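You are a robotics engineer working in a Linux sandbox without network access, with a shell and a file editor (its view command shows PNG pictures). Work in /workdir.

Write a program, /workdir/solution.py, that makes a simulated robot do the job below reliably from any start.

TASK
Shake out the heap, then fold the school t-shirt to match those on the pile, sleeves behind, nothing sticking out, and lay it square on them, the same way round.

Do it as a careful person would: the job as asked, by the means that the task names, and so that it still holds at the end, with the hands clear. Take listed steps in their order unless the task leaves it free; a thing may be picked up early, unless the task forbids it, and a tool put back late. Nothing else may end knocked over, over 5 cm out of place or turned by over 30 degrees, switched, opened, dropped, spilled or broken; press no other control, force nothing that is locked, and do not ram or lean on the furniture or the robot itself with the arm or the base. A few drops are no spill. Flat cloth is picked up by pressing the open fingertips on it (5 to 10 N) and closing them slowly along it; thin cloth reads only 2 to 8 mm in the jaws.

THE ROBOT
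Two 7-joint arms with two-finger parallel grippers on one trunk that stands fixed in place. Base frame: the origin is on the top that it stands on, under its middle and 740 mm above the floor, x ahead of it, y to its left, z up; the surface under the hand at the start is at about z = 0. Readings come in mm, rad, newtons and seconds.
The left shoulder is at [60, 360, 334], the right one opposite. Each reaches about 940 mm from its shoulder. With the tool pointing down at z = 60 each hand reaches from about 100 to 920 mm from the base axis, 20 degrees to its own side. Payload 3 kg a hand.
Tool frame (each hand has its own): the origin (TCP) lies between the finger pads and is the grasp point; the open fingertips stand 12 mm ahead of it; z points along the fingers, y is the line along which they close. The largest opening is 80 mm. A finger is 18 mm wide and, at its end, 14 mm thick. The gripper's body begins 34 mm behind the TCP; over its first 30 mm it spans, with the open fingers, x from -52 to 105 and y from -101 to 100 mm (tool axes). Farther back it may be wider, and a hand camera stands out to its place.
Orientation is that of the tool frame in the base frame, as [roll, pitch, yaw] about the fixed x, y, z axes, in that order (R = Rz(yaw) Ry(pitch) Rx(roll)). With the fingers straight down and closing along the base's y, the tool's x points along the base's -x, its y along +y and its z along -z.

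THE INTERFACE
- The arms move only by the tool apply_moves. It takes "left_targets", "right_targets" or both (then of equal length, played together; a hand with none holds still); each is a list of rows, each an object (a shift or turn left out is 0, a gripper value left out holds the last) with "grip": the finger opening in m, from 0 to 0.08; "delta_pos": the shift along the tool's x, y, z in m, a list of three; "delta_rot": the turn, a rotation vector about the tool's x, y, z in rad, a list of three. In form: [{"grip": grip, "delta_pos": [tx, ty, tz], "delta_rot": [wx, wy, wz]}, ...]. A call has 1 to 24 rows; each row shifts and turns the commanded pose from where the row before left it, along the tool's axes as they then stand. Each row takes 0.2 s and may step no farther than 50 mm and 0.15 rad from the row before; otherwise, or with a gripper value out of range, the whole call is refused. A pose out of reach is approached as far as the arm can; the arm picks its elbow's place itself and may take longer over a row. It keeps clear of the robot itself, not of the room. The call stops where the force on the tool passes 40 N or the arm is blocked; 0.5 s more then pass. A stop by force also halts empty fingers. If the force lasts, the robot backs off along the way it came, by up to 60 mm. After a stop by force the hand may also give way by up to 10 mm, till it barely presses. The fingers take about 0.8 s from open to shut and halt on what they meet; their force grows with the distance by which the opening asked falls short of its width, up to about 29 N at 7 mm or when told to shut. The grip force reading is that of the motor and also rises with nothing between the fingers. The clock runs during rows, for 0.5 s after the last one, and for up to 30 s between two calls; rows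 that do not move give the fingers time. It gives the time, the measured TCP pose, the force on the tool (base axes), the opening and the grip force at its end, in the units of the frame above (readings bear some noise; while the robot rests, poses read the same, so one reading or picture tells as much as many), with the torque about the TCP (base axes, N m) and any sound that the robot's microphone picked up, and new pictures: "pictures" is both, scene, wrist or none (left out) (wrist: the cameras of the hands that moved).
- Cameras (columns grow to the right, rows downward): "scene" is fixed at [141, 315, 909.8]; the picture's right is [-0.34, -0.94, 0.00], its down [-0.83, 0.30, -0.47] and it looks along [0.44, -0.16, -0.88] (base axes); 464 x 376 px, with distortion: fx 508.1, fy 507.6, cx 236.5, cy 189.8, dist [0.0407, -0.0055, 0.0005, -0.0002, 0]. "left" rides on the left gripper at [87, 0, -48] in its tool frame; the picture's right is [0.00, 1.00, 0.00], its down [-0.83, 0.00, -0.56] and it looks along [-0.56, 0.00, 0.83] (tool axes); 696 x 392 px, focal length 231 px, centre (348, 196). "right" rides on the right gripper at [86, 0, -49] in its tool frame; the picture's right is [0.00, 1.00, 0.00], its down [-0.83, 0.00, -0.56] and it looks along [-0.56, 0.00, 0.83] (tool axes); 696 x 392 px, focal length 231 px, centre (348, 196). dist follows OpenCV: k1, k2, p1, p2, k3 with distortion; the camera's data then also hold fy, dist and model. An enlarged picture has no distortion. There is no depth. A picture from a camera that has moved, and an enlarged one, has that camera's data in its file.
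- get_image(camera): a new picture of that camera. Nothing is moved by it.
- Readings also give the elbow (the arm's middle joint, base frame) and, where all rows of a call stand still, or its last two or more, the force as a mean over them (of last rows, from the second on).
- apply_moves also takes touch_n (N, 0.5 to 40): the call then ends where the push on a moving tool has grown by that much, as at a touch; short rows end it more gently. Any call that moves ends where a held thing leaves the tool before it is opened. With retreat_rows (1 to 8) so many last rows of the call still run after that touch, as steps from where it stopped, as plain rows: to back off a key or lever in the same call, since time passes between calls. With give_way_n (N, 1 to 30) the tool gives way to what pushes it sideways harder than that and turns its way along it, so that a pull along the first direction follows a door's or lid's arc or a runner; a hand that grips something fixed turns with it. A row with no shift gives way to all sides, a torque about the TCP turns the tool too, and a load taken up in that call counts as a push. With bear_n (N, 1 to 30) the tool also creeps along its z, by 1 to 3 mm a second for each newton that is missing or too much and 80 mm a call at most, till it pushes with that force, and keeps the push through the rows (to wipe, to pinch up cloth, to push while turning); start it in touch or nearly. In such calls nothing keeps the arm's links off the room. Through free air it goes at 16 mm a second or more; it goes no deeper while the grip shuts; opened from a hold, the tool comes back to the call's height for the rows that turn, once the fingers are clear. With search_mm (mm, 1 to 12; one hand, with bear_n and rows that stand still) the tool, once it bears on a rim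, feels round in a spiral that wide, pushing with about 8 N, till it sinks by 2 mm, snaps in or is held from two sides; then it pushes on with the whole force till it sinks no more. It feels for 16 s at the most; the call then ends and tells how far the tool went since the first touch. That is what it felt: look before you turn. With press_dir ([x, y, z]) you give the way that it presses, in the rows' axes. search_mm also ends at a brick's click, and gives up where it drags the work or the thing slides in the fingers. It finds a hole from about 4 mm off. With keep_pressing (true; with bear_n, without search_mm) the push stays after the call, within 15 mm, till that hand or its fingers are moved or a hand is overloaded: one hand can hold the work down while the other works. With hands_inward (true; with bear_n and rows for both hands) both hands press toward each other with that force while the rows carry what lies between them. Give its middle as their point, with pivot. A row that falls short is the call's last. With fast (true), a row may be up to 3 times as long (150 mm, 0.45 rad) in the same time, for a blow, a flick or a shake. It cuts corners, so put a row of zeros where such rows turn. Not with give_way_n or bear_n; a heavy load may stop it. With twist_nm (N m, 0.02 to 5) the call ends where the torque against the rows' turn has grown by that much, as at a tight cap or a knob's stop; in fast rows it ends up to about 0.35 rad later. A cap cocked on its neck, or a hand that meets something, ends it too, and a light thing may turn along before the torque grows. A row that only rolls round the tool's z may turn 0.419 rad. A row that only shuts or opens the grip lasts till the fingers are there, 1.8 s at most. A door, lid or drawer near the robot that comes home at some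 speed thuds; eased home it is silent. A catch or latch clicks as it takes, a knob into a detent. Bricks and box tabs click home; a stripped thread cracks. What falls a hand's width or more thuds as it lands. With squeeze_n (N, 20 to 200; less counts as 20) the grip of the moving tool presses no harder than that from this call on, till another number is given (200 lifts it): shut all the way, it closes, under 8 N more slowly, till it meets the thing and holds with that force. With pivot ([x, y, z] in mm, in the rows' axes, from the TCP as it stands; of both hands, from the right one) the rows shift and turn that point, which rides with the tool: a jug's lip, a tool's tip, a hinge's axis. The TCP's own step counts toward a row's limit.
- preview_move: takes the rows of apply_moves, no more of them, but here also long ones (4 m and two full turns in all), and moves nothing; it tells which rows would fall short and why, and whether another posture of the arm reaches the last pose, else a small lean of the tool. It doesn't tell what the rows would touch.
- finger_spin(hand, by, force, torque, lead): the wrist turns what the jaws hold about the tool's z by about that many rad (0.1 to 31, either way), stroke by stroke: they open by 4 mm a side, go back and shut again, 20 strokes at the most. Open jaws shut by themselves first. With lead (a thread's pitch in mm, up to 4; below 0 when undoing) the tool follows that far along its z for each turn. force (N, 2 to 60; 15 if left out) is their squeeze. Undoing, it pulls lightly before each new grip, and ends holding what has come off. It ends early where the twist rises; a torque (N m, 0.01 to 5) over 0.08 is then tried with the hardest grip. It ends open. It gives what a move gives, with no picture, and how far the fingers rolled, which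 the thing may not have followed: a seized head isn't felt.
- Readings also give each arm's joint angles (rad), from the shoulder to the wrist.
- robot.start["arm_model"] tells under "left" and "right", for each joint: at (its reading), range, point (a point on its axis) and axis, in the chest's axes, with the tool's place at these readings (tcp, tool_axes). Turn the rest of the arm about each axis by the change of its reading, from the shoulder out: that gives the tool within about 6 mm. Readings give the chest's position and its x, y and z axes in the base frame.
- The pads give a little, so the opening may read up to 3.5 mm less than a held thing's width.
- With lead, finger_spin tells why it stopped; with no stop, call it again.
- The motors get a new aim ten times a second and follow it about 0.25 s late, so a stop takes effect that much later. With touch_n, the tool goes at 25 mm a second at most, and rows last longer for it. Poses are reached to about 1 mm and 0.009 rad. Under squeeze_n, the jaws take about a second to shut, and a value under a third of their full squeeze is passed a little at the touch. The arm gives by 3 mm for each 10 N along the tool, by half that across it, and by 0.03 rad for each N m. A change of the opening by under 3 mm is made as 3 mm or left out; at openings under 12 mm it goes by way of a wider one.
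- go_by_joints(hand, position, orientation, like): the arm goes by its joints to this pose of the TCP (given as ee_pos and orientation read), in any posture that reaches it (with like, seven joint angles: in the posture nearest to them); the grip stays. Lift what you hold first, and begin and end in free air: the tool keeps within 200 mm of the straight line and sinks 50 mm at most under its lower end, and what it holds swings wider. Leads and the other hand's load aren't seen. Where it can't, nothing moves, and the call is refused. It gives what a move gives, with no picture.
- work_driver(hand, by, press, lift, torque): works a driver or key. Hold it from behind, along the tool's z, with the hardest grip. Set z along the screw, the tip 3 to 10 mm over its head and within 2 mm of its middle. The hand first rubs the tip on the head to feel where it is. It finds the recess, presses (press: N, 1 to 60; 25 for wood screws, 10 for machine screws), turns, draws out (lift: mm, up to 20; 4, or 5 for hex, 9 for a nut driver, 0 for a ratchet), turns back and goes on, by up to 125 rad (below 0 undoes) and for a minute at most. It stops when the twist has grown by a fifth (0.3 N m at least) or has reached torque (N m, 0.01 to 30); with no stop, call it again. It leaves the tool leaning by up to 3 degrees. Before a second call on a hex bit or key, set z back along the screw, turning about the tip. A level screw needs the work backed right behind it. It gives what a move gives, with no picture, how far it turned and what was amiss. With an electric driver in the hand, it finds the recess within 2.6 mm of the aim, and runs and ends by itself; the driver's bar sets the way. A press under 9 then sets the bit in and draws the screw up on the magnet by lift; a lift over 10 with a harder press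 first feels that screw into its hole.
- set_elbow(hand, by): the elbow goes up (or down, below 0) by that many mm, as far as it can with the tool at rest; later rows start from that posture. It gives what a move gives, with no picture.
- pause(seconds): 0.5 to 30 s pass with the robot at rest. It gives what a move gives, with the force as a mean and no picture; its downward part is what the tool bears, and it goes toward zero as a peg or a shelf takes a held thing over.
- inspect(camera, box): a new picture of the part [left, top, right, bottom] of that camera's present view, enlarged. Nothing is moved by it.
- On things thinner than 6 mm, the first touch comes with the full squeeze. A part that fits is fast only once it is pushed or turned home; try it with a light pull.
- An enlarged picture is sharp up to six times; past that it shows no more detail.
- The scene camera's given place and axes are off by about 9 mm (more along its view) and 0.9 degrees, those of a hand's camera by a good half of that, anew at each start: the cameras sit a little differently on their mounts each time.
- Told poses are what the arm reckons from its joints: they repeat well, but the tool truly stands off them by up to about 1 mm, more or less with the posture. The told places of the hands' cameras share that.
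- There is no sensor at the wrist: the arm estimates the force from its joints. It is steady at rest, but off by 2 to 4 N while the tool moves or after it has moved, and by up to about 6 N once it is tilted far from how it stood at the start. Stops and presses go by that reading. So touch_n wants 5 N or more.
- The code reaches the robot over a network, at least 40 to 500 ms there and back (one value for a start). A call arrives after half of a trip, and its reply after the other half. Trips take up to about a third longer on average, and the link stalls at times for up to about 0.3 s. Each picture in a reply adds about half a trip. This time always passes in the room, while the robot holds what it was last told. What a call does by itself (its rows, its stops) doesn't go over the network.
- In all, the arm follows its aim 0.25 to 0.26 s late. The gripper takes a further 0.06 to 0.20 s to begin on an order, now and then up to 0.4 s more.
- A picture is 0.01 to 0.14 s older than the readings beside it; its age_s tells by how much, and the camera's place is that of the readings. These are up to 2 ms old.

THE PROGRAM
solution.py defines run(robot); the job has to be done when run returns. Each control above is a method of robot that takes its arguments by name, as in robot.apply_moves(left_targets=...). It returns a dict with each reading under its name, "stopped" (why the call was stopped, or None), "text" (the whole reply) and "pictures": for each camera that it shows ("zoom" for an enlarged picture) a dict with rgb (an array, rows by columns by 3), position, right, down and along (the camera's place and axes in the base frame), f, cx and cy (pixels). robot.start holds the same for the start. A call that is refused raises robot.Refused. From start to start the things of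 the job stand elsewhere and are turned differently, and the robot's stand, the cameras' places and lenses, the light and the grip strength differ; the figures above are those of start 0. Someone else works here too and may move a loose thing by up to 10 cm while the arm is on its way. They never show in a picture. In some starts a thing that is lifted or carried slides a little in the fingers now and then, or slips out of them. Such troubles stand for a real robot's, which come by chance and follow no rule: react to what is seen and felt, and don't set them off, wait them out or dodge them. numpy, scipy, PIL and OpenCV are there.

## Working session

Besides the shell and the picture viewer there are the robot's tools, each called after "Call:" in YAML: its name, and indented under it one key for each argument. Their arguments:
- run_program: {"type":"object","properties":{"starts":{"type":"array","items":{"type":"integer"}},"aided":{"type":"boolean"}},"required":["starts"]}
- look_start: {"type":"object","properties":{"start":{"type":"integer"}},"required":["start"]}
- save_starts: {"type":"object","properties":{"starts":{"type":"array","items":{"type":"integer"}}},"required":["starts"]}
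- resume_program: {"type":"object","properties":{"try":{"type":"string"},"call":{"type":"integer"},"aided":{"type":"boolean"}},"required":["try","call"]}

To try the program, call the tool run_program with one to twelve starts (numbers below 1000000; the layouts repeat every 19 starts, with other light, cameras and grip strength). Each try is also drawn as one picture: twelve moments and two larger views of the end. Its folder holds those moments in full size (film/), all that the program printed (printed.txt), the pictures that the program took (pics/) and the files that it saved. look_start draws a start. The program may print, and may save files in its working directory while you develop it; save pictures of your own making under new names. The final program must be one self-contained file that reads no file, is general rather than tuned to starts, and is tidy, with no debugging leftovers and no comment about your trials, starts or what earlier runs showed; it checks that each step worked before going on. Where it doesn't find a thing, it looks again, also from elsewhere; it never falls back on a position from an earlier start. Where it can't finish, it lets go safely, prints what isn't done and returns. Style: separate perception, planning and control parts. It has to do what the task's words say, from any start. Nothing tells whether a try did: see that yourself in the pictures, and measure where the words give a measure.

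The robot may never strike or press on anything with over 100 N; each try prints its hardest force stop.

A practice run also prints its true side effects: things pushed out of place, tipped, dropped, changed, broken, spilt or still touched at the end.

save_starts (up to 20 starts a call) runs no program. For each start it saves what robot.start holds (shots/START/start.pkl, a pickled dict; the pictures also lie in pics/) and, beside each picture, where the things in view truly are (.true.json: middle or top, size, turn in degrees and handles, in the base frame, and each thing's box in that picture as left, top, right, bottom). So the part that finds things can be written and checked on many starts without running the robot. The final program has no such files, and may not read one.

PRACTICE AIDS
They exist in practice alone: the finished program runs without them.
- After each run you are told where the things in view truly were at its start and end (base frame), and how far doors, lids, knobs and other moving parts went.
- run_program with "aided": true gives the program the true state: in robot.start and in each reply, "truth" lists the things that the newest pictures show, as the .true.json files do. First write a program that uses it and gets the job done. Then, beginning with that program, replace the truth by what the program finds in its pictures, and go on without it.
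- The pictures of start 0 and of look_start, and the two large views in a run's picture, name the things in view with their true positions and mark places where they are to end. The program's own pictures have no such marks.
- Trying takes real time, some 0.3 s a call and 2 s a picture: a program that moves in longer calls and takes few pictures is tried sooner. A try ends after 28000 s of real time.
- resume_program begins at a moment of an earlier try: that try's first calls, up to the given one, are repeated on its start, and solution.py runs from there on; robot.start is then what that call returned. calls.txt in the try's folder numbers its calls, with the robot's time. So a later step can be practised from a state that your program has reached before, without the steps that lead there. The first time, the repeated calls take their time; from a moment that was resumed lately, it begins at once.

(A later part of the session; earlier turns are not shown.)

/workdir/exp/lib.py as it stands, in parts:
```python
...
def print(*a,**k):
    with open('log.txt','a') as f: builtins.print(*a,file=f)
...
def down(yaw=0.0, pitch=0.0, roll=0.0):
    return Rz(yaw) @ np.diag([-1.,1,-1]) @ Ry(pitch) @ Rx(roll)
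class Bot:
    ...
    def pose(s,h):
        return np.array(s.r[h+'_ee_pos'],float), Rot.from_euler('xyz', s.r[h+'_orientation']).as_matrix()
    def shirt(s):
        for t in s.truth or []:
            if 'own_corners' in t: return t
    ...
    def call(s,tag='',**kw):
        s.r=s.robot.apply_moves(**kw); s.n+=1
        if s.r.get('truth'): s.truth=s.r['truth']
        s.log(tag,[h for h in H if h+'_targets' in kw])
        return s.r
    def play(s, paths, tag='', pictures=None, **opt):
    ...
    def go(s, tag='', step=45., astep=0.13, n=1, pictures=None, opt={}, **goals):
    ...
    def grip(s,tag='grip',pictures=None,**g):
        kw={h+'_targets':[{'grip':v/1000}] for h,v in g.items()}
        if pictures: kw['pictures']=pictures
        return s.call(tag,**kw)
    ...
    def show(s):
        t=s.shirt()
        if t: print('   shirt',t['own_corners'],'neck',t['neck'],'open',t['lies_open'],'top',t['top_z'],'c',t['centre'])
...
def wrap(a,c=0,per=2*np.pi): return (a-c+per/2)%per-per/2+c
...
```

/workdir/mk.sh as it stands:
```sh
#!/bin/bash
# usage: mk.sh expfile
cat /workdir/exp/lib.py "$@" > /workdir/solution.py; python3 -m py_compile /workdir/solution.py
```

View /workdir/tmp/m.png

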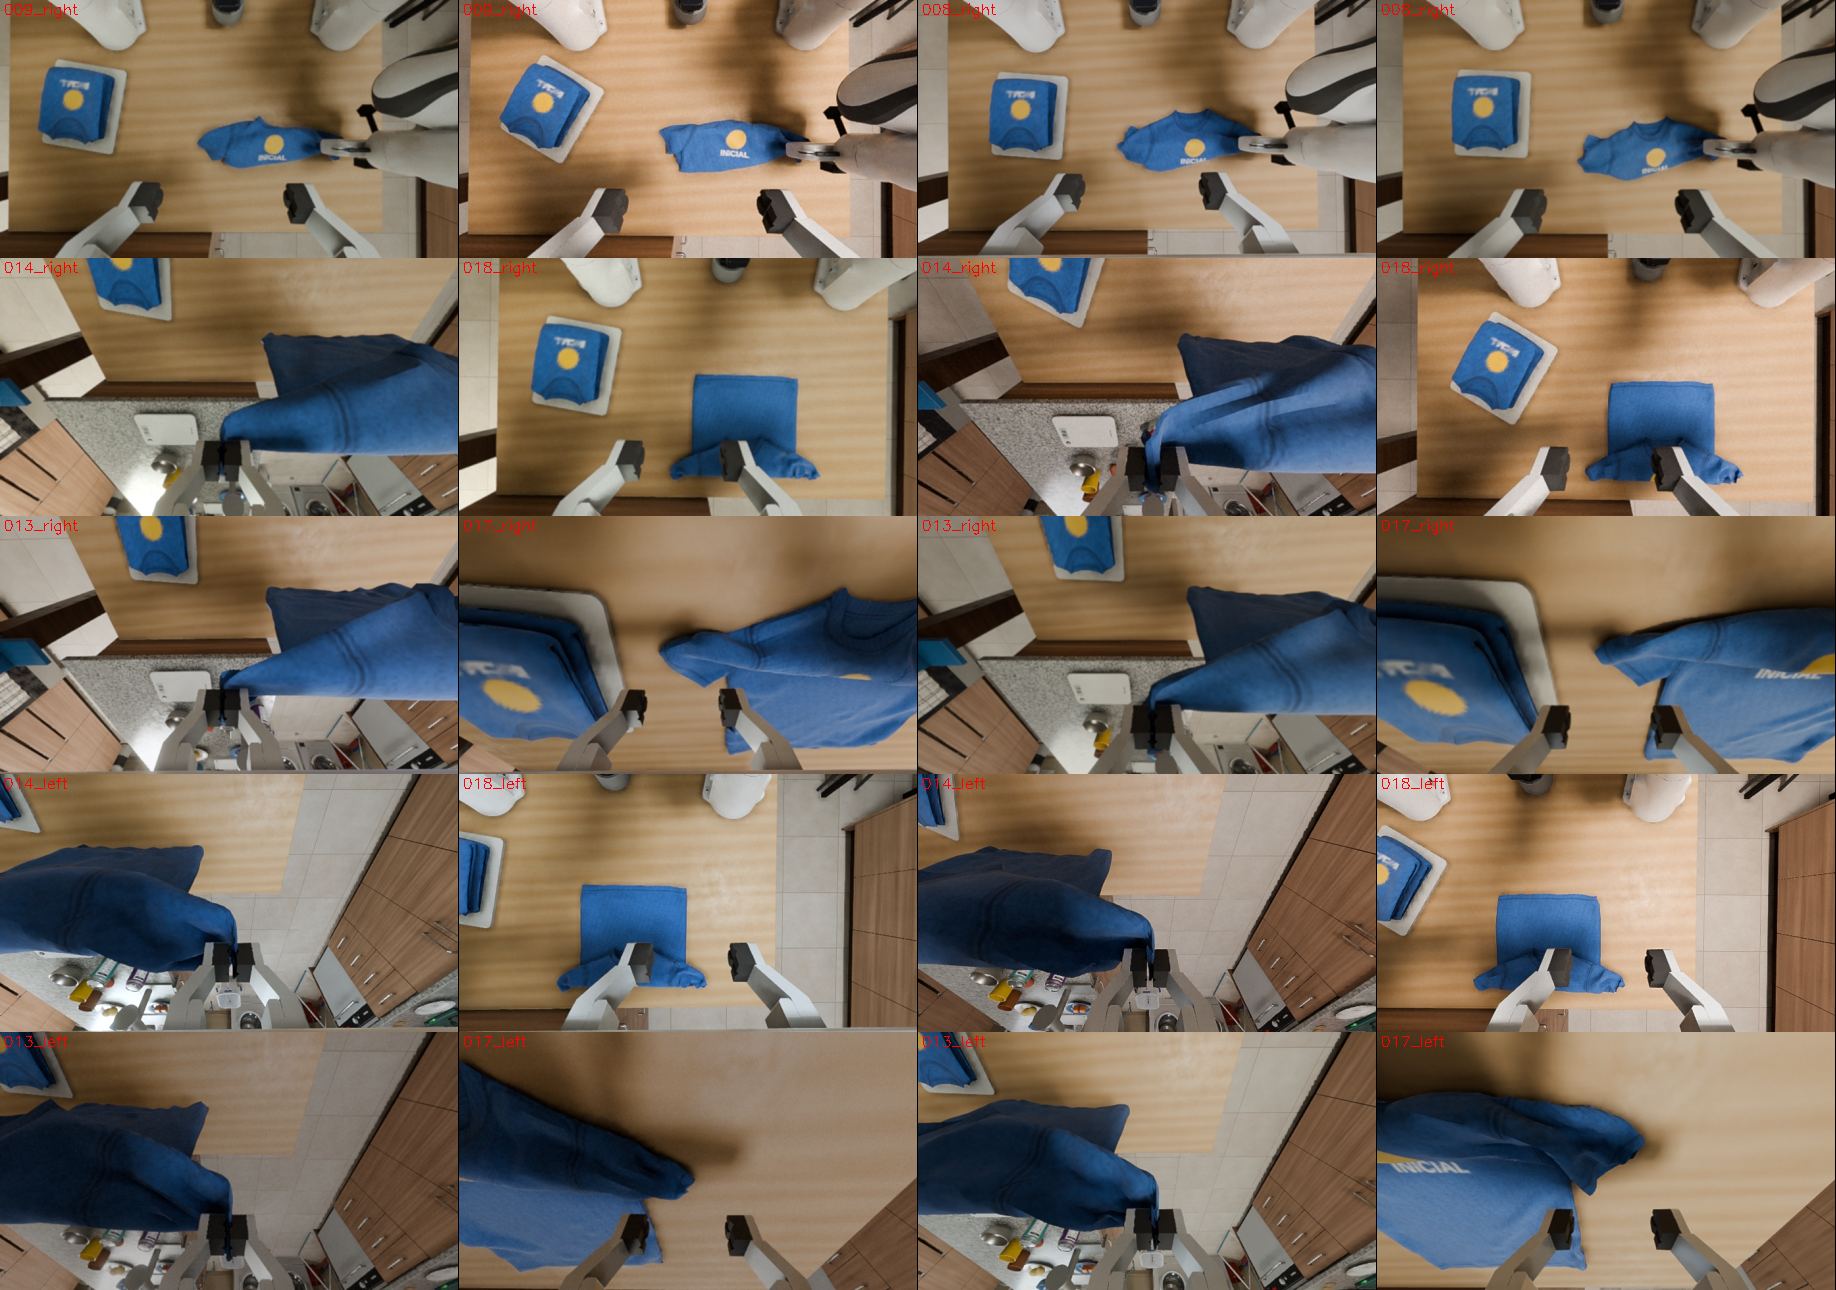

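```bash
cd /workdir; tail -4 runs/008_start5/log.txt | cut -c1-300; cat >> exp/lib.py <<'EOF'
def pinch2(b,g,w=36,z0=16,n=7,steps=4,zs=110,pictures=None):
    # g: hand -> (xy, R)
    b.go('over',**{h:[([xy[0],xy[1],zs],R,w),([xy[0],xy[1],z0],R,w)] for h,(xy,R) in g.items()})
    rows=[{'grip':w/1000}]*2+[{'grip':w*(1-(i+1)/steps)/1000,'delta_pos':[1e-4*(-1)**i,0,0]} for i in range(steps)]+[{'grip':0,'delta_pos':[0,0,0]}]*2
    b.call('close',**{h+'_targets':rows for h in g},bear_n=n,**({'pictures':pictures} if pictures else {}))
def ortho(p,x0=0,x1=750,y0=-450,y1=450,res=1.0,z=2):
    X,Y=np.meshgrid(np.arange(x1,x0,-res),np.arange(y1,y0,-res),indexing='ij')
    d=np.stack([X,Y,X*0+z],-1)-p['position']; w=d@p['along']
    u=p['cx']+p['f']*(d@p['right'])/w; v=p['cy']+p['f']*(d@p['down'])/w
    return cv2.remap(np.ascontiguousarray(p['rgb'][...,::-1]),u.astype('f4'),v.astype('f4'),cv2.INTER_LINEAR)
def top(b,name,c=(400,0),h='right',z=420,other=True):
    o='left' if h=='right' else 'right'; sg=1 if h=='right' else -1
    g={h:([c[0]+130,c[1],z],down(0,0.6),80)}
    if other: g[o]=([380,sg*480,350],down(0,0),80)
    b.go('look',**g,pictures='wrist'); b.show()
    cv2.imwrite(name+'.png',ortho(b.r['pictures'][h],c[0]-330,c[0]+330,c[1]-400,c[1]+400))
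EOF
cat > exp/e4.py <<'EOF'
def run(robot):
    b=Bot(robot); t=b.shirt(); b.show()
    H0,H1=[np.array(p[:2]) for p in t['own_corners'][:2]]
    pinch2(b,{'left':(H1+[12,-12],down(np.pi/4)),'right':(H0+[12,12],down(-np.pi/4))},pictures='wrist'); b.show()
    yl,yr=H1[1]-12,H0[1]+12
    b.go('lift',left=[([450,yl,250],None),([540,yl,520],None)],right=[([450,yr,250],None),([540,yr,520],None)],pictures='both'); b.show()
    b.go('lay',left=[([600,yl,450],None),([600,yl,410],None),([170,yl,25],None)],right=[([600,yr,450],None),([600,yr,410],None),([170,yr,25],None)]); b.show()
    b.grip(left=50,right=50)
    b.go('up',left=([170,yl,150],None),right=([170,yr,150],None))
    top(b,'o1',(390,60))
EOF
./mk.sh exp/e4.py
```

```text
   shirt [[575.0, -78.0, 2.0], [547.0, 209.0, 2.0], [305.0, 270.0, 90.0], [277.0, -171.0, 78.0]] neck [247.0, 55.0, 4.0] open 0.75 top 106.0 c [367.0, 60.0, 32.0]
#11 grip t=46.7 real=262 l:[299.4 269.8  95.4] F[ 0.9  0.1 -0.6] w49.5 r:[ 280.6 -170.6   82.2] F[-0.3  0.   0.8] w49.9 
#12 look t=47.8 real=266 l:[298.9 269.4  96.3] F[ 0.3 -0.8 -0.8] w49.5 r:[ 259.8 -170.1  104. ] F[0.4 0.  1.8] w49.9 
   shirt [[577.0, -78.0, 2.0], [543.0, 212.0, 2.0], [336.0, 264.0, 6.0], [276.0, -196.0, 6.0]] neck [229.0, 42.0, 2.0] open 0.77 top 37.0 c [370.0, 50.0, 8.0]
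```

Call:
resume_program:
  try: "008_start0"
  call: 12
  aided: true

```text
start 0: the program ran to its end; ended at 78 s after 7 calls; force stops 0; side effects: none; picture: runs/009_start0/film.png
truly, at the start (base frame, mm): blue school t-shirt middle [548.0, 330.0, 32.0], its own corners (two of the hem, then the upper outer ends) [[473.0, 358.0, 1.0], [543.0, 336.0, 1.0], [553.0, 220.0, 1.0], [528.0, 423.0, 1.0]], the middle of its top edge [615.0, 276.0, 5.0], 21% lying open; dial middle [800.0, -140.0, 208.0], turned to 0.0 degrees (shut 0.0, open 355.0); kitchen timer middle [800.0, -140.0, 177.0], turned 0.0 degrees; empty can middle [970.0, -100.0, 219.0], turned 0.0 degrees
truly, at the end (base frame, mm): blue school t-shirt middle [429.0, 67.0, 7.0], its own corners (two of the hem, then the upper outer ends) [[200.0, -75.0, 2.0], [219.0, 210.0, 2.0], [521.0, 246.0, 12.0], [503.0, -130.0, 1.0]], the middle of its top edge [618.0, 69.0, 2.0], 86% lying open; folded school t-shirt middle [315.0, -463.0, 18.0], turned -101.0 degrees; folded school t-shirt middle [316.0, -461.0, 39.0], turned -98.0 degrees; laundry board middle [314.0, -458.0, 4.0], turned -100.0 degrees
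truly, parts that move: dial turns from 0 (shut) to 355 (open) degrees: 0 at the start, 0 to 0 on the way, 0 at the end; gadget drawer slides from 0 (shut) to 390 (open) mm: 0 at the start, 0 to 0 on the way, 0 at the end; tub drawer slides from 0 (shut) to 390 (open) mm: 0 at the start, 0 to 0 on the way, 0 at the end; kitchen scale tare button slides from 0 (shut) to 2 (open) mm: -0 at the start, -0 to -0 on the way, -0 at the end
```

```bash
cd /workdir; d=$(ls -d runs/* | tail -1); echo $d; cat $d/log.txt | cut -c1-200; cp $d/o1.png tmp/m.png
```

```text
runs/009_start0
   shirt [[335.0, -96.0, 5.0], [345.0, 218.0, 2.0], [636.0, 258.0, 11.0], [633.0, -168.0, 1.0]] neck [535.0, 55.0, 6.0] open 0.71 top 28.0 c [538.0, 56.0, 6.0]
#1 over t=60.1 real=4 l:[355.6 204.9  16.3] F[-0.3 -0.3  2.3] w35.8 r:[345.8 -83.5  15.5] F[-0.3 -2.2  1.6] w35.8 
#2 close t=63.8 real=23 l:[355.8 204.1  14.4] F[ 1.1 -2.2  5.4] w3.5 r:[347.  -83.5  14.8] F[0.1 1.  6.6] w2.9 
   shirt [[348.0, -85.0, 2.0], [357.0, 206.0, 1.0], [628.0, 260.0, 11.0], [630.0, -166.0, 1.0]] neck [526.0, 55.0, 6.0] open 0.71 top 28.0 c [529.0, 56.0, 6.0]
#3 lift t=68.0 real=42 l:[541.2 204.5 516.3] F[ 0.1 -0.9 -1.9] w3.5 r:[543.8 -82.5 516.4] F[-0.4 -0.6  0.7] w2.9 
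   shirt [[544.0, -84.0, 503.0], [542.0, 207.0, 503.0], [558.0, 246.0, 190.0], [543.0, -121.0, 179.0]] neck [573.0, 74.0, 113.0] open 0.2 top 521.0 c [563.0, 67.0, 304.0]
#4 lay t=73.1 real=64 l:[267. 206. 111.] F[-0.6 -2.4 -0.2] w3.5 r:[234.6 -83.3  84.9] F[0.  2.  1.1] w2.9 
   shirt [[235.0, -85.0, 72.0], [267.0, 208.0, 97.0], [518.0, 243.0, 12.0], [505.0, -130.0, 1.0]] neck [618.0, 70.0, 2.0] open 0.84 top 115.0 c [429.0, 63.0, 20.0]
#5 grip t=74.7 real=72 l:[267. 206. 111.] F[-0.4 -1.1  0. ] w50.2 r:[234.6 -84.3  84.9] F[-0.6  0.2  0.6] w49.9 
#6 up t=75.8 real=74 l:[266.4 205.5 111.1] F[ 1.6 -0.7  0.4] w50.2 r:[212.7 -83.6 106.2] F[ 0.6 -0.9  0.9] w49.9 
#7 look t=77.6 real=77 l:[271.8 213.4 118.5] F[ 0.  -0.9  0.2] w80.0 r:[241.7 -71.1 134.9] F[1.2 0.4 0.7] w80.0 
   shirt [[200.0, -75.0, 2.0], [219.0, 210.0, 2.0], [521.0, 246.0, 12.0], [503.0, -130.0, 1.0]] neck [618.0, 69.0, 2.0] open 0.86 top 35.0 c [429.0, 67.0, 7.0]
```

View /workdir/tmp/m.png

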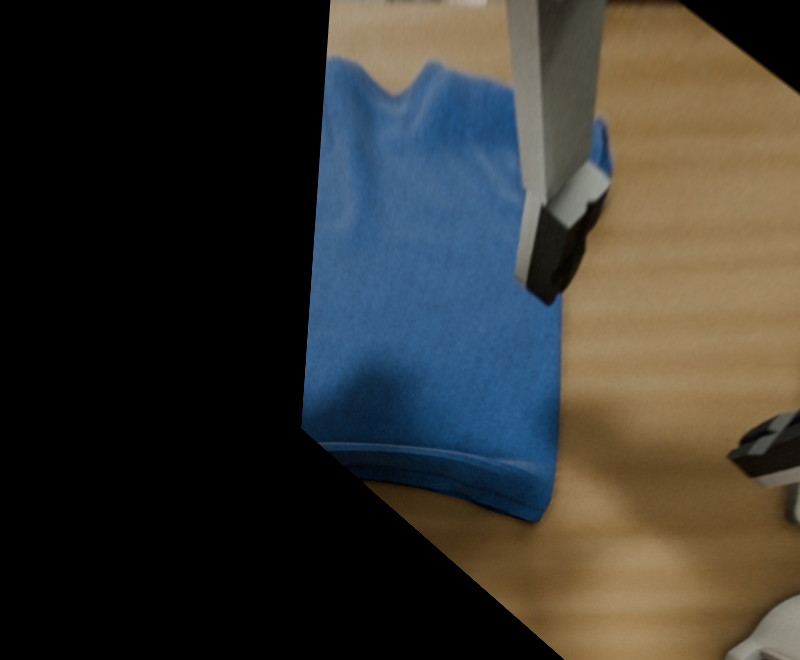

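```bash
cd /workdir; tail -9 runs/009_start0/calls.txt; cat > exp/e5.py <<'EOF'
def prev(b,**g):
    kw={}
    for h,path in g.items():
        p,R=b.pose(h); rows=[]
        for p1,R1 in path:
            p1=np.array(p1,float)
            rows.append({'delta_pos':list(R.T@(p1-p)/1000),'delta_rot':list(Rot.from_matrix(R.T@R1).as_rotvec())}); p,R=p1,R1
        kw[h+'_targets']=rows
    return b.robot.preview_move(**kw)
def run(robot):
    b=Bot(robot)
    b.go(left=([450,205,300],down(np.pi/4)),right=([450,-83,300],down(-np.pi/4)))
    r=prev(b,left=[([170,205,25],down(np.pi/4))],right=[([170,-83,25],down(-np.pi/4))]); print(r)
    r=prev(b,left=[([450,205,25],down(np.pi/4))]); print(r)
    r=prev(b,left=[([170,205,25],down(np.pi/4))]); print(r['text'])
    r=prev(b,right=[([170,-83,25],down(-np.pi/4))]); print(r['text'])
    b.go(left=([170,205,125],down(np.pi/4)),right=([170,-83,125],down(-np.pi/4)),pictures='both'); print(b.r['text'])
    b.go(left=([450,205,300],down(np.pi/4)),right=([450,-83,300],down(-np.pi/4))); print(b.r['text'])
    b.go(left=([400,150,150],down(0)),right=([400,-150,150],down(0)))
    for d in (120,110,100,90,80):
        r=prev(b,left=[([400,d,100],down(0))],right=[([400,-d,100],down(0))]); print(d,r['text'])
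EOF
./mk.sh exp/e5.py
```

```text
11 53.2 s apply_moves
12 56.1 s apply_moves
13 60.1 s apply_moves
14 63.8 s apply_moves
15 68.0 s apply_moves
16 73.1 s apply_moves
17 74.7 s apply_moves
18 75.8 s apply_moves
19 77.6 s apply_moves
```

Call:
run_program:
  starts: [2]

```text
start 2: the program ran to its end; ended at 10 s after 13 calls; force stops 0; side effects: none; picture: runs/010_start2/film.png
truly, at the start (base frame, mm): blue school t-shirt middle [411.0, 501.0, 32.0], its own corners (two of the hem, then the upper outer ends) [[340.0, 465.0, 1.0], [403.0, 501.0, 1.0], [496.0, 430.0, 1.0], [330.0, 549.0, 1.0]], the middle of its top edge [497.0, 514.0, 5.0], 20% lying open; dial middle [750.0, 10.0, 208.0], turned to 0.0 degrees (shut 0.0, open 355.0); kitchen timer middle [750.0, 10.0, 177.0], turned 0.0 degrees; empty can middle [920.0, 50.0, 219.0], turned 0.0 degrees; kitchen scale middle [780.0, -250.0, 169.0], turned 0.0 degrees; kitchen scale tare button middle [835.0, -336.0, 179.0], slid to -0.0 (shut 0.0, open 2.0); gadget drawer middle [910.0, -95.0, -4.0], slid to 0.0 (shut 0.0, open 390.0)
truly, at the end (base frame, mm): blue school t-shirt middle [411.0, 501.0, 32.0], its own corners (two of the hem, then the upper outer ends) [[340.0, 465.0, 1.0], [403.0, 501.0, 1.0], [496.0, 430.0, 1.0], [330.0, 549.0, 1.0]], the middle of its top edge [497.0, 514.0, 5.0], 20% lying open; folded school t-shirt middle [316.0, -311.0, 39.0], turned -103.0 degrees; folded school t-shirt middle [314.0, -310.0, 18.0], turned -106.0 degrees; laundry board middle [313.0, -307.0, 4.0], turned -104.0 degrees
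truly, parts that move: dial turns from 0 (shut) to 355 (open) degrees: 0 at the start, 0 to 0 on the way, 0 at the end; kitchen scale tare button slides from 0 (shut) to 2 (open) mm: -0 at the start, -0 to -0 on the way, -0 at the end; gadget drawer slides from 0 (shut) to 390 (open) mm: 0 at the start, 0 to 0 on the way, 0 at the end
```

```bash
cd /workdir; d=$(ls -d runs/* | tail -1); echo $d; cat $d/log.txt | grep -v -E "^(chest|left_wrist|right_wrist|left_grip|right_grip)" | cut -c1-900
```

```text
runs/010_start2
#1  t=2.2 real=3 l:[449.2 204.9 299.8] F[ 0.5 -1.2 -0.1] w80.0 r:[449.7 -83.2 300. ] F[-1.3  2.2 -0.4] w80.0 
{'stopped': None, 'text': 'left hand would fall short: row 1 (row 1: joint 4 at its end (1 is at the shoulder); short by 135.0 mm and 0.0 rad; no clear posture reaches the last pose from here; it does with the tool turned by [0.0, 0.524, 0.0] rad about the base axes)', 'left hand would fall short': 'row 1 (row 1: joint 4 at its end (1 is at the shoulder); short by 135.0 mm and 0.0 rad; no clear posture reaches the last pose from here; it does with the tool turned by [0.0, 0.524, 0.0] rad about the base axes)', 'pictures': {}}
{'stopped': None, 'text': 'every row is in reach', 'every row is in reach': '', 'pictures': {}}
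left hand would fall short: row 1 (row 1: joint 4 at its end (1 is at the shoulder); short by 135.0 mm and 0.0 rad; no clear posture reaches the last pose from here; it does with the tool turned by [0.0, 0.524, 0.0] rad about the base axes)
every row is in reach
#2  t=6.1 real=12 l:[257.9 205.9 179.3] F[ 0.3 -2.1  0.1] w80.0 r:[240.6 -83.7 169.1] F[0.3 3.5 1.2] w80.0 
time: 6.1
left_ee_pos: [257.9, 205.9, 179.3]
left_orientation: [-3.14, 0.0, -2.354]
left_joint angles: [-0.328, -1.719, 1.353, 3.035, 1.372, 1.74, 0.564]
left_elbow: [-212.0, 182.1, 304.9]
left hand out of reach, approached as far as the arm can: row 6 (row 6: joint 2, 4 at its end (1 is at the shoulder); short by 20.0 mm and 0.0 rad)
right_ee_pos: [240.6, -83.7, 169.1]
right_orientation: [3.14, 0.0, 2.358]
right_joint angles: [0.742, -0.36, 0.3, 2.932, 0.195, 0.562, 1.641]
right_elbow: [16.0, -367.0, 658.1]
left joints allow a turn about the tool's z of: [4.189, -1.396]
right joints allow a turn about the tool's z of: [1.047, -6.109]
#3  t=7.3 real=13 l:[314.7 204.5 214.6] F[ 0.3 -2.5  0.2] w80.0 r:[310.4 -82.6 213.2] F[-1.4  2.8 -1.2] w80.0 
time: 7.3
left_ee_pos: [314.7, 204.5, 214.6]
left_orientation: [-3.141, -0.002, -2.356]
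left_joint angles: [-0.579, -1.452, 1.215, 2.873, 1.197, 1.55, 0.457]
left_elbow: [-156.9, 124.9, 400.1]
left hand out of reach, approached as far as the arm can: row 2 (row 2: the arm would meet the robot's body; short by 8.0 mm and 0.0 rad)
right_ee_pos: [310.4, -82.6, 213.2]
right_orientation: [-3.14, -0.004, 2.36]
right_joint angles: [0.639, -0.34, 0.211, 2.77, 0.112, 0.709, 1.536]
right_elbow: [26.1, -364.0, 658.9]
left joints allow a turn about the tool's z of: [5.76, 0.0]
right joints allow a turn about the tool's z of: [1.222, -5.934]
#4  t=9.4 real=15 l:[400.2 149.7 149.9] F[-0.6 -3.3  0.9] w80.0 r:[ 399.8 -150.9  150.1] F[-0.4  1.7  0.7] w80.0 
120 every row is in reach
110 every row is in reach
100 every row is in reach
90 every row is in reach
80 every row is in reach
```

```bash
cd /workdir; cat > exp/e6.py <<'EOF'
def run(robot):
    b=Bot(robot); t=b.shirt(); b.show()
    H0,H1=[np.array(p[:2]) for t_ in [t] for p in t['own_corners'][:2]]
    pinch2(b,{'left':(H1+[12,-12],down(np.pi/4)),'right':(H0+[12,12],down(-np.pi/4))}); b.show()
    yl,yr=146,-146
    b.go('lift',left=[([450,yl+30,250],None),([600,yl,480],None)],right=[([450,yr+30,250],None),([600,yr,480],None)]); b.show()
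    b.go('lay',left=[([630,yl,400],None),([350,yl,100],None),([265,yl,22],None)],right=[([630,yr,400],None),([350,yr,100],None),([265,yr,22],None)]); b.show()
    b.grip(left=40,right=40)
    b.go('up',left=[([270,yl-10,70],None),([310,yl,150],None)],right=[([270,yr+10,70],None),([310,yr,150],None)])
    top(b,'o1',(450,0))
    t=b.shirt()
    S1,S0=[np.array(p[:2]) for p in t['own_corners'][2:]]
    b.go('mid',left=([500,220,250],down(0)),right=([500,-220,250],down(0)))
    pinch2(b,{'left':(S1+[-5,-5],down(0)),'right':(S0+[-5,5],down(0))}); b.show()
    b.go('pull',left=[([S1[0],S1[1]+10,50],None),([S1[0]+15,232,30],None)],right=[([S0[0],S0[1]-10,50],None),([S0[0]+15,-232,30],None)]); b.show()
    b.grip(left=40,right=40)
    b.go('up',left=([550,240,150],None),right=([550,-240,150],None))
    top(b,'o2',(450,0))
    z=robot.inspect(camera='right',box=[198,0,498,260]); cv2.imwrite('o3.png',ortho(z['pictures']['zoom'],200,750,-300,300,0.75))
EOF
./mk.sh exp/e6.py
```

```text
(no output)
```

Call:
resume_program:
  try: "008_start0"
  call: 12
  aided: true

```text
start 0: the program ran to its end; ended at 100 s after 15 calls; force stops 0; side effects: none; picture: runs/011_start0/film.png
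truly, at the start (base frame, mm): blue school t-shirt middle [548.0, 330.0, 32.0], its own corners (two of the hem, then the upper outer ends) [[473.0, 358.0, 1.0], [543.0, 336.0, 1.0], [553.0, 220.0, 1.0], [528.0, 423.0, 1.0]], the middle of its top edge [615.0, 276.0, 5.0], 21% lying open; dial middle [800.0, -140.0, 208.0], turned to 0.0 degrees (shut 0.0, open 355.0); kitchen timer middle [800.0, -140.0, 177.0], turned 0.0 degrees; empty can middle [970.0, -100.0, 219.0], turned 0.0 degrees
truly, at the end (base frame, mm): blue school t-shirt middle [503.0, 25.0, 6.0], its own corners (two of the hem, then the upper outer ends) [[328.0, -146.0, 8.0], [289.0, 160.0, 5.0], [575.0, 242.0, 17.0], [592.0, -198.0, 8.0]], the middle of its top edge [663.0, 38.0, 2.0], 84% lying open; dial middle [800.0, -140.0, 208.0], turned to 0.0 degrees (shut 0.0, open 355.0); kitchen timer middle [800.0, -140.0, 177.0], turned 0.0 degrees; empty can middle [970.0, -100.0, 219.0], turned 0.0 degrees
truly, parts that move: dial turns from 0 (shut) to 355 (open) degrees: 0 at the start, 0 to 0 on the way, 0 at the end; gadget drawer slides from 0 (shut) to 390 (open) mm: 0 at the start, 0 to 0 on the way, 0 at the end
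```

```bash
cd /workdir; d=$(ls -d runs/* | tail -1); echo $d; cat $d/log.txt | cut -c1-200; cat > cat.py <<'EOF'
import sys,cv2,numpy as np,glob
cols=int(sys.argv[1]); sc=float(sys.argv[2]); fs=[f for p in sys.argv[3:] for f in sorted(glob.glob(p))]
ims=[cv2.resize(cv2.imread(f),None,fx=sc,fy=sc,interpolation=cv2.INTER_AREA) for f in fs]
h=max(i.shape[0] for i in ims); w=max(i.shape[1] for i in ims); out=[]
for f,i in zip(fs,ims):
    c=np.zeros((h,w,3),np.uint8); c[:i.shape[0],:i.shape[1]]=i; cv2.putText(c,f.replace('runs/','').replace('start','s')[:-4],(3,14),0,0.5,(0,0,255),1); out.append(c)
while len(out)%cols: out.append(out[0]*0)
cv2.imwrite('/workdir/tmp/m.png',np.vstack([np.hstack(out[i:i+cols]) for i in range(0,len(out),cols)]))
EOF
python3 cat.py 2 1 $d/o1.png $d/o3.png
```

```text
runs/011_start0
   shirt [[335.0, -96.0, 5.0], [345.0, 218.0, 2.0], [636.0, 258.0, 11.0], [633.0, -168.0, 1.0]] neck [535.0, 55.0, 6.0] open 0.71 top 28.0 c [538.0, 56.0, 6.0]
#1 over t=60.1 real=4 l:[355.6 204.9  16.3] F[-0.3 -0.3  2.3] w35.8 r:[345.8 -83.5  15.5] F[-0.3 -2.2  1.6] w35.8 
#2 close t=63.8 real=24 l:[355.8 204.1  14.4] F[ 1.1 -2.2  5.4] w3.5 r:[347.  -83.5  14.8] F[0.1 1.  6.6] w2.9 
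   shirt [[348.0, -85.0, 2.0], [357.0, 206.0, 1.0], [628.0, 260.0, 11.0], [630.0, -166.0, 1.0]] neck [526.0, 55.0, 6.0] open 0.71 top 28.0 c [529.0, 56.0, 6.0]
#3 lift t=67.5 real=44 l:[602.1 144.3 475.5] F[ 1.  -1.2 -0.7] w3.5 r:[ 601.9 -144.3  476.8] F[-1.2  0.2 -0.2] w2.9 
   shirt [[602.0, -145.0, 464.0], [603.0, 146.0, 463.0], [618.0, 183.0, 149.0], [620.0, -166.0, 133.0]] neck [638.0, 12.0, 72.0] open 0.2 top 480.0 c [627.0, 6.0, 265.0]
#4 lay t=71.8 real=63 l:[264.3 146.4  21.6] F[ 2.  -1.2  0.9] w3.5 r:[ 264.2 -146.1   21.5] F[-1.3  0.7  2.2] w2.6 
   shirt [[265.0, -147.0, 8.0], [265.0, 148.0, 9.0], [553.0, 205.0, 11.0], [567.0, -193.0, 1.0]] neck [617.0, 18.0, 3.0] open 0.87 top 43.0 c [465.0, 4.0, 7.0]
#5 grip t=73.3 real=69 l:[264.5 146.5  22. ] F[ 1.3  0.4 -0.3] w39.7 r:[ 264.3 -146.    21.6] F[-0.9 -0.4  1.3] w39.7 
#6 up t=76.1 real=75 l:[309.5 146.  150.2] F[ 1.7 -0.6 -0.2] w39.7 r:[ 309.6 -146.6  149.8] F[-1.2 -1.2  1.5] w39.7 
#7 look t=79.8 real=79 l:[381.3 480.3 350.7] F[-0.7  0.   1.3] w79.7 r:[580.4  -0.6 419.2] F[-0.2 -1.6 -0.2] w79.7 
   shirt [[260.0, -148.0, 7.0], [259.0, 158.0, 2.0], [554.0, 206.0, 11.0], [567.0, -193.0, 1.0]] neck [617.0, 18.0, 3.0] open 0.89 top 43.0 c [465.0, 6.0, 7.0]
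#8 mid t=83.7 real=83 l:[500.  219.1 249. ] F[-0.5  0.2  0.1] w79.7 r:[ 500.4 -217.5  250.1] F[-0.6 -1.5  2. ] w79.7 
#9 over t=85.9 real=88 l:[548.7 201.   17. ] F[1.4 0.7 2. ] w35.8 r:[ 563.5 -187.4   17.5] F[0.3 0.7 3.9] w35.8 
#10 close t=90.4 real=116 l:[549.3 201.1  15.7] F[1.  1.1 7.4] w3.5 r:[ 563.5 -186.8   17.4] F[-1.6 -1.3  7. ] w3.8 
   shirt [[260.0, -148.0, 7.0], [259.0, 158.0, 2.0], [555.0, 201.0, 12.0], [564.0, -188.0, 2.0]] neck [620.0, 17.0, 3.0] open 0.89 top 41.0 c [466.0, 6.0, 5.0]
#11 pull t=91.6 real=124 l:[567.1 229.9  26.8] F[-1.3 -5.8  0.3] w3.5 r:[ 581.1 -230.3   26.9] F[-1.2  5.3  1.4] w3.8 
   shirt [[312.0, -147.0, 8.0], [302.0, 157.0, 5.0], [573.0, 230.0, 23.0], [581.0, -231.0, 11.0]] neck [642.0, -1.0, 10.0] open 0.82 top 30.0 c [500.0, 2.0, 7.0]
#12 grip t=94.7 real=138 l:[566.6 229.9  27. ] F[-0.4 -0.8 -1.2] w39.4 r:[ 579.8 -231.4   26.6] F[-0.5 -0.5 -0.3] w40.0 
#13 up t=96.2 real=143 l:[551.5 241.4 150. ] F[0.3 0.  1.1] w39.4 r:[ 551.5 -242.2  151.2] F[-1.  -2.3 -0.2] w40.0 
#14 look t=99.3 real=147 l:[380.6 481.  349.7] F[ 0.6 -0.1 -1.8] w79.4 r:[579.9   1.6 418.6] F[ 0.5 -1.1 -0.3] w80.0 
   shirt [[328.0, -146.0, 8.0], [289.0, 160.0, 5.0], [575.0, 242.0, 17.0], [592.0, -198.0, 8.0]] neck [663.0, 38.0, 2.0] open 0.84 top 28.0 c [503.0, 25.0, 6.0]
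```

View /workdir/tmp/m.png

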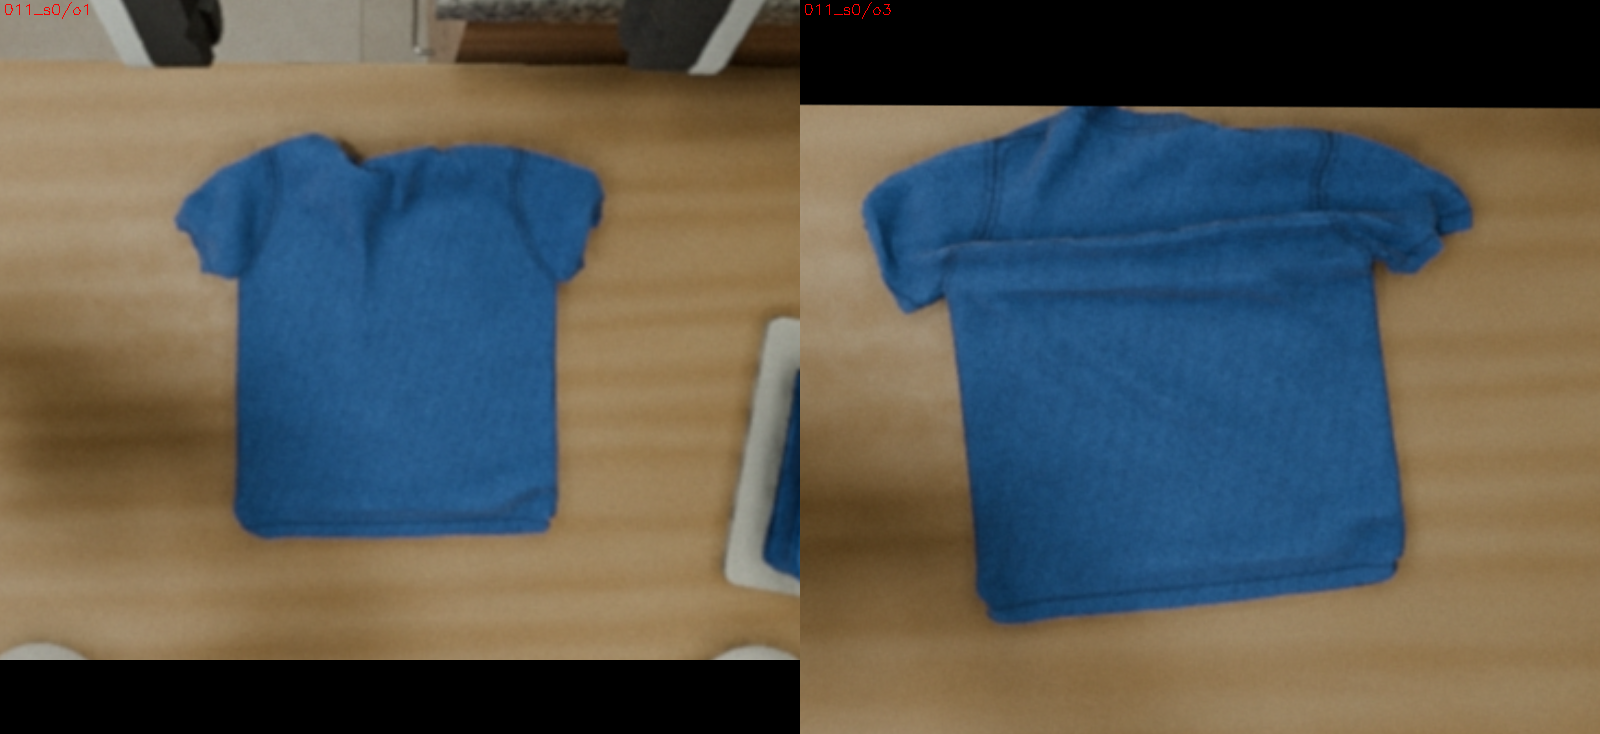

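```bash
cd /workdir; cat >> exp/lib.py <<'EOF'
def P(xy,z): return np.array([xy[0],xy[1],z],float)
def fold(b,g,ends,zend=24,k=0.85,n=10,tag='fold',zmax=400):
    paths={}
    for h in g:
        p0,R=b.pose(h); e=P(ends[h],zend); r=np.linalg.norm((e-p0)[:2])/2
        paths[h]=[(p0+(e-p0)*(1-np.cos(a))/2+[0,0,min(zmax,k*r)*np.sin(a)],R,None) for a in np.linspace(0,np.pi,n+1)[1:]]
    b.play(paths,tag)
def release(b,hs,w=34,up=120):
    b.call('open',**{h+'_targets':[{'grip':w/1000}] for h in hs})
    b.go('up',**{h:(b.pose(h)[0]+[0,0,up],None) for h in hs},n=4)
def frame(b):
    t=b.shirt(); H0,H1=[np.array(p[:2]) for p in t['own_corners'][:2]]
    o=(H0+H1)/2; v=(H1-H0)/np.linalg.norm(H1-H0); u=np.array([v[1],-v[0]])
    if u@(np.array(t['neck'][:2])-o)<0: u=-u
    v=np.array([-u[1],u[0]])
    return o,u,v
def sidefold(b,o,u,v,s,f=92,B=(305,195)):
    A=(22,149); pts=[A,B]; w=[o+u*p[0]+v*s*p[1] for p in pts]; e=[o+u*p[0]+v*s*(2*f-p[1]) for p in pts]
    own='left' if s*v[1]>0 else 'right'; oth='right' if own=='left' else 'left'
    far=int(w[1][0]>w[0][0]); a=wrap(np.arctan2(u[1],u[0]),0,np.pi)
    b.go('mid',**{own:(P(w[far],170),down(a)),oth:(P(w[1-far],170),down(a))})
    g={own:(w[far],down(a)),oth:(w[1-far],down(a))}
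    pinch2(b,g,zs=100); b.show()
    fold(b,g,{own:e[far],oth:e[1-far]}); b.show()
    release(b,H)
EOF
cat > exp/e7.py <<'EOF'
def run(robot):
    b=Bot(robot); b.show()
    RL,RR=down(-np.pi/2),down(np.pi/2)
    b.go('mid',left=([560,170,200],RL),right=([560,-170,200],RR))
    pinch2(b,{'left':([622,118],RL),'right':([622,-110],RR)}); b.show()
    def both(pts): return dict(left=[([x,114,z],None) for x,z in pts],right=[([x,-114,z],None) for x,z in pts])
    b.go('lift',**both([(520,250),(350,450),(200,440)]),pictures='wrist'); b.show()
    b.go('lay',**both([(190,390),(300,310),(500,120),(600,24)])); b.show()
    release(b,H)
    top(b,'o1',(420,0))
    o,u,v=frame(b)
    sidefold(b,o,u,v,1)
    top(b,'o2',(420,0))
    sidefold(b,o,u,v,-1)
    top(b,'o3',(420,0))
EOF
./mk.sh exp/e7.py
```

```text
(no output)
```

Call:
resume_program:
  try: "011_start0"
  call: 19
  aided: true

```text
start 0: the program ran to its end; ended at 157 s after 22 calls; force stops 1, the hardest at 42 N; side effects: none; picture: runs/012_start0/film.png
truly, at the start (base frame, mm): blue school t-shirt middle [548.0, 330.0, 32.0], its own corners (two of the hem, then the upper outer ends) [[473.0, 358.0, 1.0], [543.0, 336.0, 1.0], [553.0, 220.0, 1.0], [528.0, 423.0, 1.0]], the middle of its top edge [615.0, 276.0, 5.0], 21% lying open; dial middle [800.0, -140.0, 208.0], turned to 0.0 degrees (shut 0.0, open 355.0); kitchen timer middle [800.0, -140.0, 177.0], turned 0.0 degrees; empty can middle [970.0, -100.0, 219.0], turned 0.0 degrees
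truly, at the end (base frame, mm): blue school t-shirt middle [458.0, 1.0, 9.0], its own corners (two of the hem, then the upper outer ends) [[249.0, -21.0, 12.0], [250.0, 10.0, 22.0], [548.0, -20.0, 13.0], [554.0, 1.0, 27.0]], the middle of its top edge [631.0, 9.0, 2.0], 46% lying open; dial middle [800.0, -140.0, 208.0], turned to 0.0 degrees (shut 0.0, open 355.0); kitchen timer middle [800.0, -140.0, 177.0], turned 0.0 degrees
truly, parts that move: dial turns from 0 (shut) to 355 (open) degrees: 0 at the start, 0 to 0 on the way, 0 at the end; gadget drawer slides from 0 (shut) to 390 (open) mm: 0 at the start, 0 to 0 on the way, 0 at the end
```

```bash
cd /workdir; d=$(ls -d runs/* | tail -1); echo $d; cat $d/log.txt | cut -c1-160; python3 cat.py 3 0.75 $d/o?.png
```

```text
runs/012_start0
   shirt [[260.0, -148.0, 7.0], [259.0, 158.0, 2.0], [554.0, 206.0, 11.0], [567.0, -193.0, 1.0]] neck [617.0, 18.0, 3.0] open 0.89 top 43.0 c [465.0, 6.0, 7.0]
#1 mid t=84.4 real=5 l:[559.7 169.5 199.6] F[0.  2.3 1.1] w79.7 r:[ 560.9 -170.1  200.2] F[-1.4 -0.9  1. ] w79.7 
#2 over t=86.1 real=8 l:[613.  126.3 119.5] F[ 0.5 -0.9 -2.5] w35.8 r:[ 617.3 -116.7  125.4] F[-0.6 -0.6  1.9] w35.8 stopped in row 4 (right hand): the force on
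#3 close t=88.8 real=11 l:[613.4 125.7 107.8] F[ 1.7 -0.1  1. ] w0.0 r:[ 617.6 -116.3  124.9] F[-1.7 -3.1  6.3] w0.0 
   shirt [[260.0, -148.0, 7.0], [259.0, 158.0, 2.0], [554.0, 206.0, 11.0], [567.0, -193.0, 1.0]] neck [617.0, 18.0, 3.0] open 0.89 top 43.0 c [465.0, 6.0, 7.0]
#4 lift t=93.3 real=17 l:[200.8 113.5 439.4] F[-0.2 -0.8 -1. ] w0.0 r:[ 204.  -112.8  443.6] F[-0.6 -1.2  0.6] w0.0 
   shirt [[260.0, -148.0, 7.0], [259.0, 158.0, 2.0], [554.0, 206.0, 11.0], [567.0, -193.0, 1.0]] neck [617.0, 18.0, 3.0] open 0.89 top 43.0 c [465.0, 6.0, 7.0]
#5 lay t=97.9 real=23 l:[600.3 113.4  24.4] F[-1.   1.2  0.1] w0.0 r:[ 601.3 -115.    24.3] F[-0.9 -1.9 -0.8] w0.0 
   shirt [[260.0, -148.0, 7.0], [259.0, 158.0, 2.0], [554.0, 206.0, 11.0], [567.0, -193.0, 1.0]] neck [618.0, 18.0, 3.0] open 0.89 top 43.0 c [465.0, 6.0, 7.0]
#6 open t=99.7 real=32 l:[600.2 113.4  24.4] F[-1.2  1.6 -0.4] w33.9 r:[ 601.6 -115.4   24.2] F[-1.5 -1.5 -0.3] w33.9 
#7 up t=101.5 real=41 l:[599.8 113.6 143.9] F[ 0.7  0.7 -0.9] w33.9 r:[ 601.1 -115.   145.1] F[-2.  -0.1  0. ] w33.9 
#8 look t=105.1 real=47 l:[379.2 479.6 350. ] F[ 0.8 -0.2  0.9] w79.7 r:[549.1   0.5 419.5] F[ 1.3 -0.6 -1.2] w79.4 
   shirt [[260.0, -148.0, 7.0], [259.0, 158.0, 2.0], [555.0, 206.0, 11.0], [567.0, -193.0, 1.0]] neck [616.0, 18.0, 3.0] open 0.9 top 43.0 c [465.0, 6.0, 6.0]
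#9 mid t=109.4 real=51 l:[563.3 201.4 169.7] F[-0.5 -0.7  0.9] w79.7 r:[281.6 154.  169.5] F[ 0.3 -1.3  0.2] w79.4 
#10 over t=111.3 real=55 l:[563.5 201.5  16.4] F[0.7 1.  0.8] w36.2 r:[282.  154.1  15.9] F[-0.4  0.5  1.5] w35.8 
#11 close t=114.5 real=71 l:[564.8 200.5  15.1] F[ 0.4 -1.4  7.1] w4.2 r:[282.4 154.   14.9] F[-1.4  1.8  6.2] w3.2 
   shirt [[251.0, -132.0, 6.0], [261.0, 166.0, 12.0], [555.0, 200.0, 12.0], [559.0, -195.0, 1.0]] neck [621.0, 20.0, 3.0] open 0.88 top 35.0 c [463.0, 14.0, 6.0
#12 fold t=117.4 real=85 l:[564.5  -4.9  21.2] F[-2.   1.   1.6] w3.8 r:[280.7  39.7  21.8] F[ 0.2 -1.5  1.9] w3.2 
   shirt [[250.0, -133.0, 7.0], [259.0, 51.0, 20.0], [555.0, -5.0, 18.0], [559.0, -195.0, 1.0]] neck [624.0, 20.0, 2.0] open 0.66 top 41.0 c [462.0, -17.0, 7.0]
#13 open t=119.5 real=96 l:[564.3  -4.5  20.3] F[-1.8  0.4  1.2] w33.9 r:[280.7  39.8  21.7] F[ 0.3 -1.9  1.3] w34.2 
#14 up t=121.1 real=103 l:[563.8  -4.3 140.6] F[ 0.4  0.6 -0.5] w33.9 r:[279.9  39.4 141.6] F[-1.  -0.7  0. ] w34.2 
#15 look t=126.4 real=111 l:[380.2 478.6 349.4] F[-0.3  0.4 -0.6] w79.4 r:[551.9  -0.8 418.6] F[ 0.7 -2.3  0.3] w79.7 
   shirt [[251.0, -133.0, 7.0], [252.0, 31.0, 23.0], [554.0, -8.0, 18.0], [559.0, -195.0, 1.0]] neck [628.0, 22.0, 3.0] open 0.67 top 37.0 c [462.0, -17.0, 7.0]
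#16 mid t=131.4 real=115 l:[ 281.2 -142.3  169.9] F[ 0.3 -1.2  0.9] w79.4 r:[ 563.7 -187.4  170.1] F[-0.6  0.2  1.7] w79.7 
#17 over t=133.8 real=121 l:[ 280.8 -144.9   16. ] F[ 0.4  2.8 -0.2] w35.5 r:[ 565.6 -188.4   16.6] F[ 0.  -3.5  3.4] w35.8 
#18 close t=141.3 real=158 l:[ 281.2 -144.7   14.6] F[1.1 1.3 7. ] w2.6 r:[ 566.3 -187.9   16.1] F[-2.  -3.5  7.3] w7.4 
   shirt [[254.0, -144.0, 8.0], [250.0, 10.0, 22.0], [551.0, -11.0, 18.0], [558.0, -191.0, 1.0]] neck [627.0, 20.0, 3.0] open 0.68 top 37.0 c [459.0, -24.0, 7.0
#19 fold t=144.2 real=173 l:[281.5 -29.8  21.1] F[ 1.5 -0.8  2.5] w2.6 r:[565.5  16.1  22.7] F[-0.6 -2.3  7.6] w2.9 
   shirt [[251.0, -23.0, 10.0], [249.0, 10.0, 22.0], [548.0, -7.0, 5.0], [557.0, 16.0, 8.0]] neck [631.0, 20.0, 3.0] open 0.45 top 48.0 c [458.0, 7.0, 8.0]
#20 open t=151.0 real=211 l:[281.1 -29.9  21.1] F[-0.1 -0.5  0.9] w34.6 r:[565.3  16.6  24. ] F[-3.1 -0.9  2.1] w33.6 
#21 up t=152.7 real=222 l:[280.9 -29.4 140.7] F[ 1.1 -0.5 -1.4] w34.6 r:[564.8  16.  140. ] F[-0.5 -1.7 -0.6] w33.9 
#22 look t=156.7 real=229 l:[380.4 479.5 351.3] F[ 0.   0.2 -0.5] w80.0 r:[550.3  -0.4 420. ] F[ 0.2 -1.8 -1.9] w80.0 
   shirt [[249.0, -21.0, 12.0], [250.0, 10.0, 22.0], [548.0, -20.0, 13.0], [554.0, 1.0, 27.0]] neck [631.0, 9.0, 2.0] open 0.46 top 47.0 c [458.0, 1.0, 9.0]
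```

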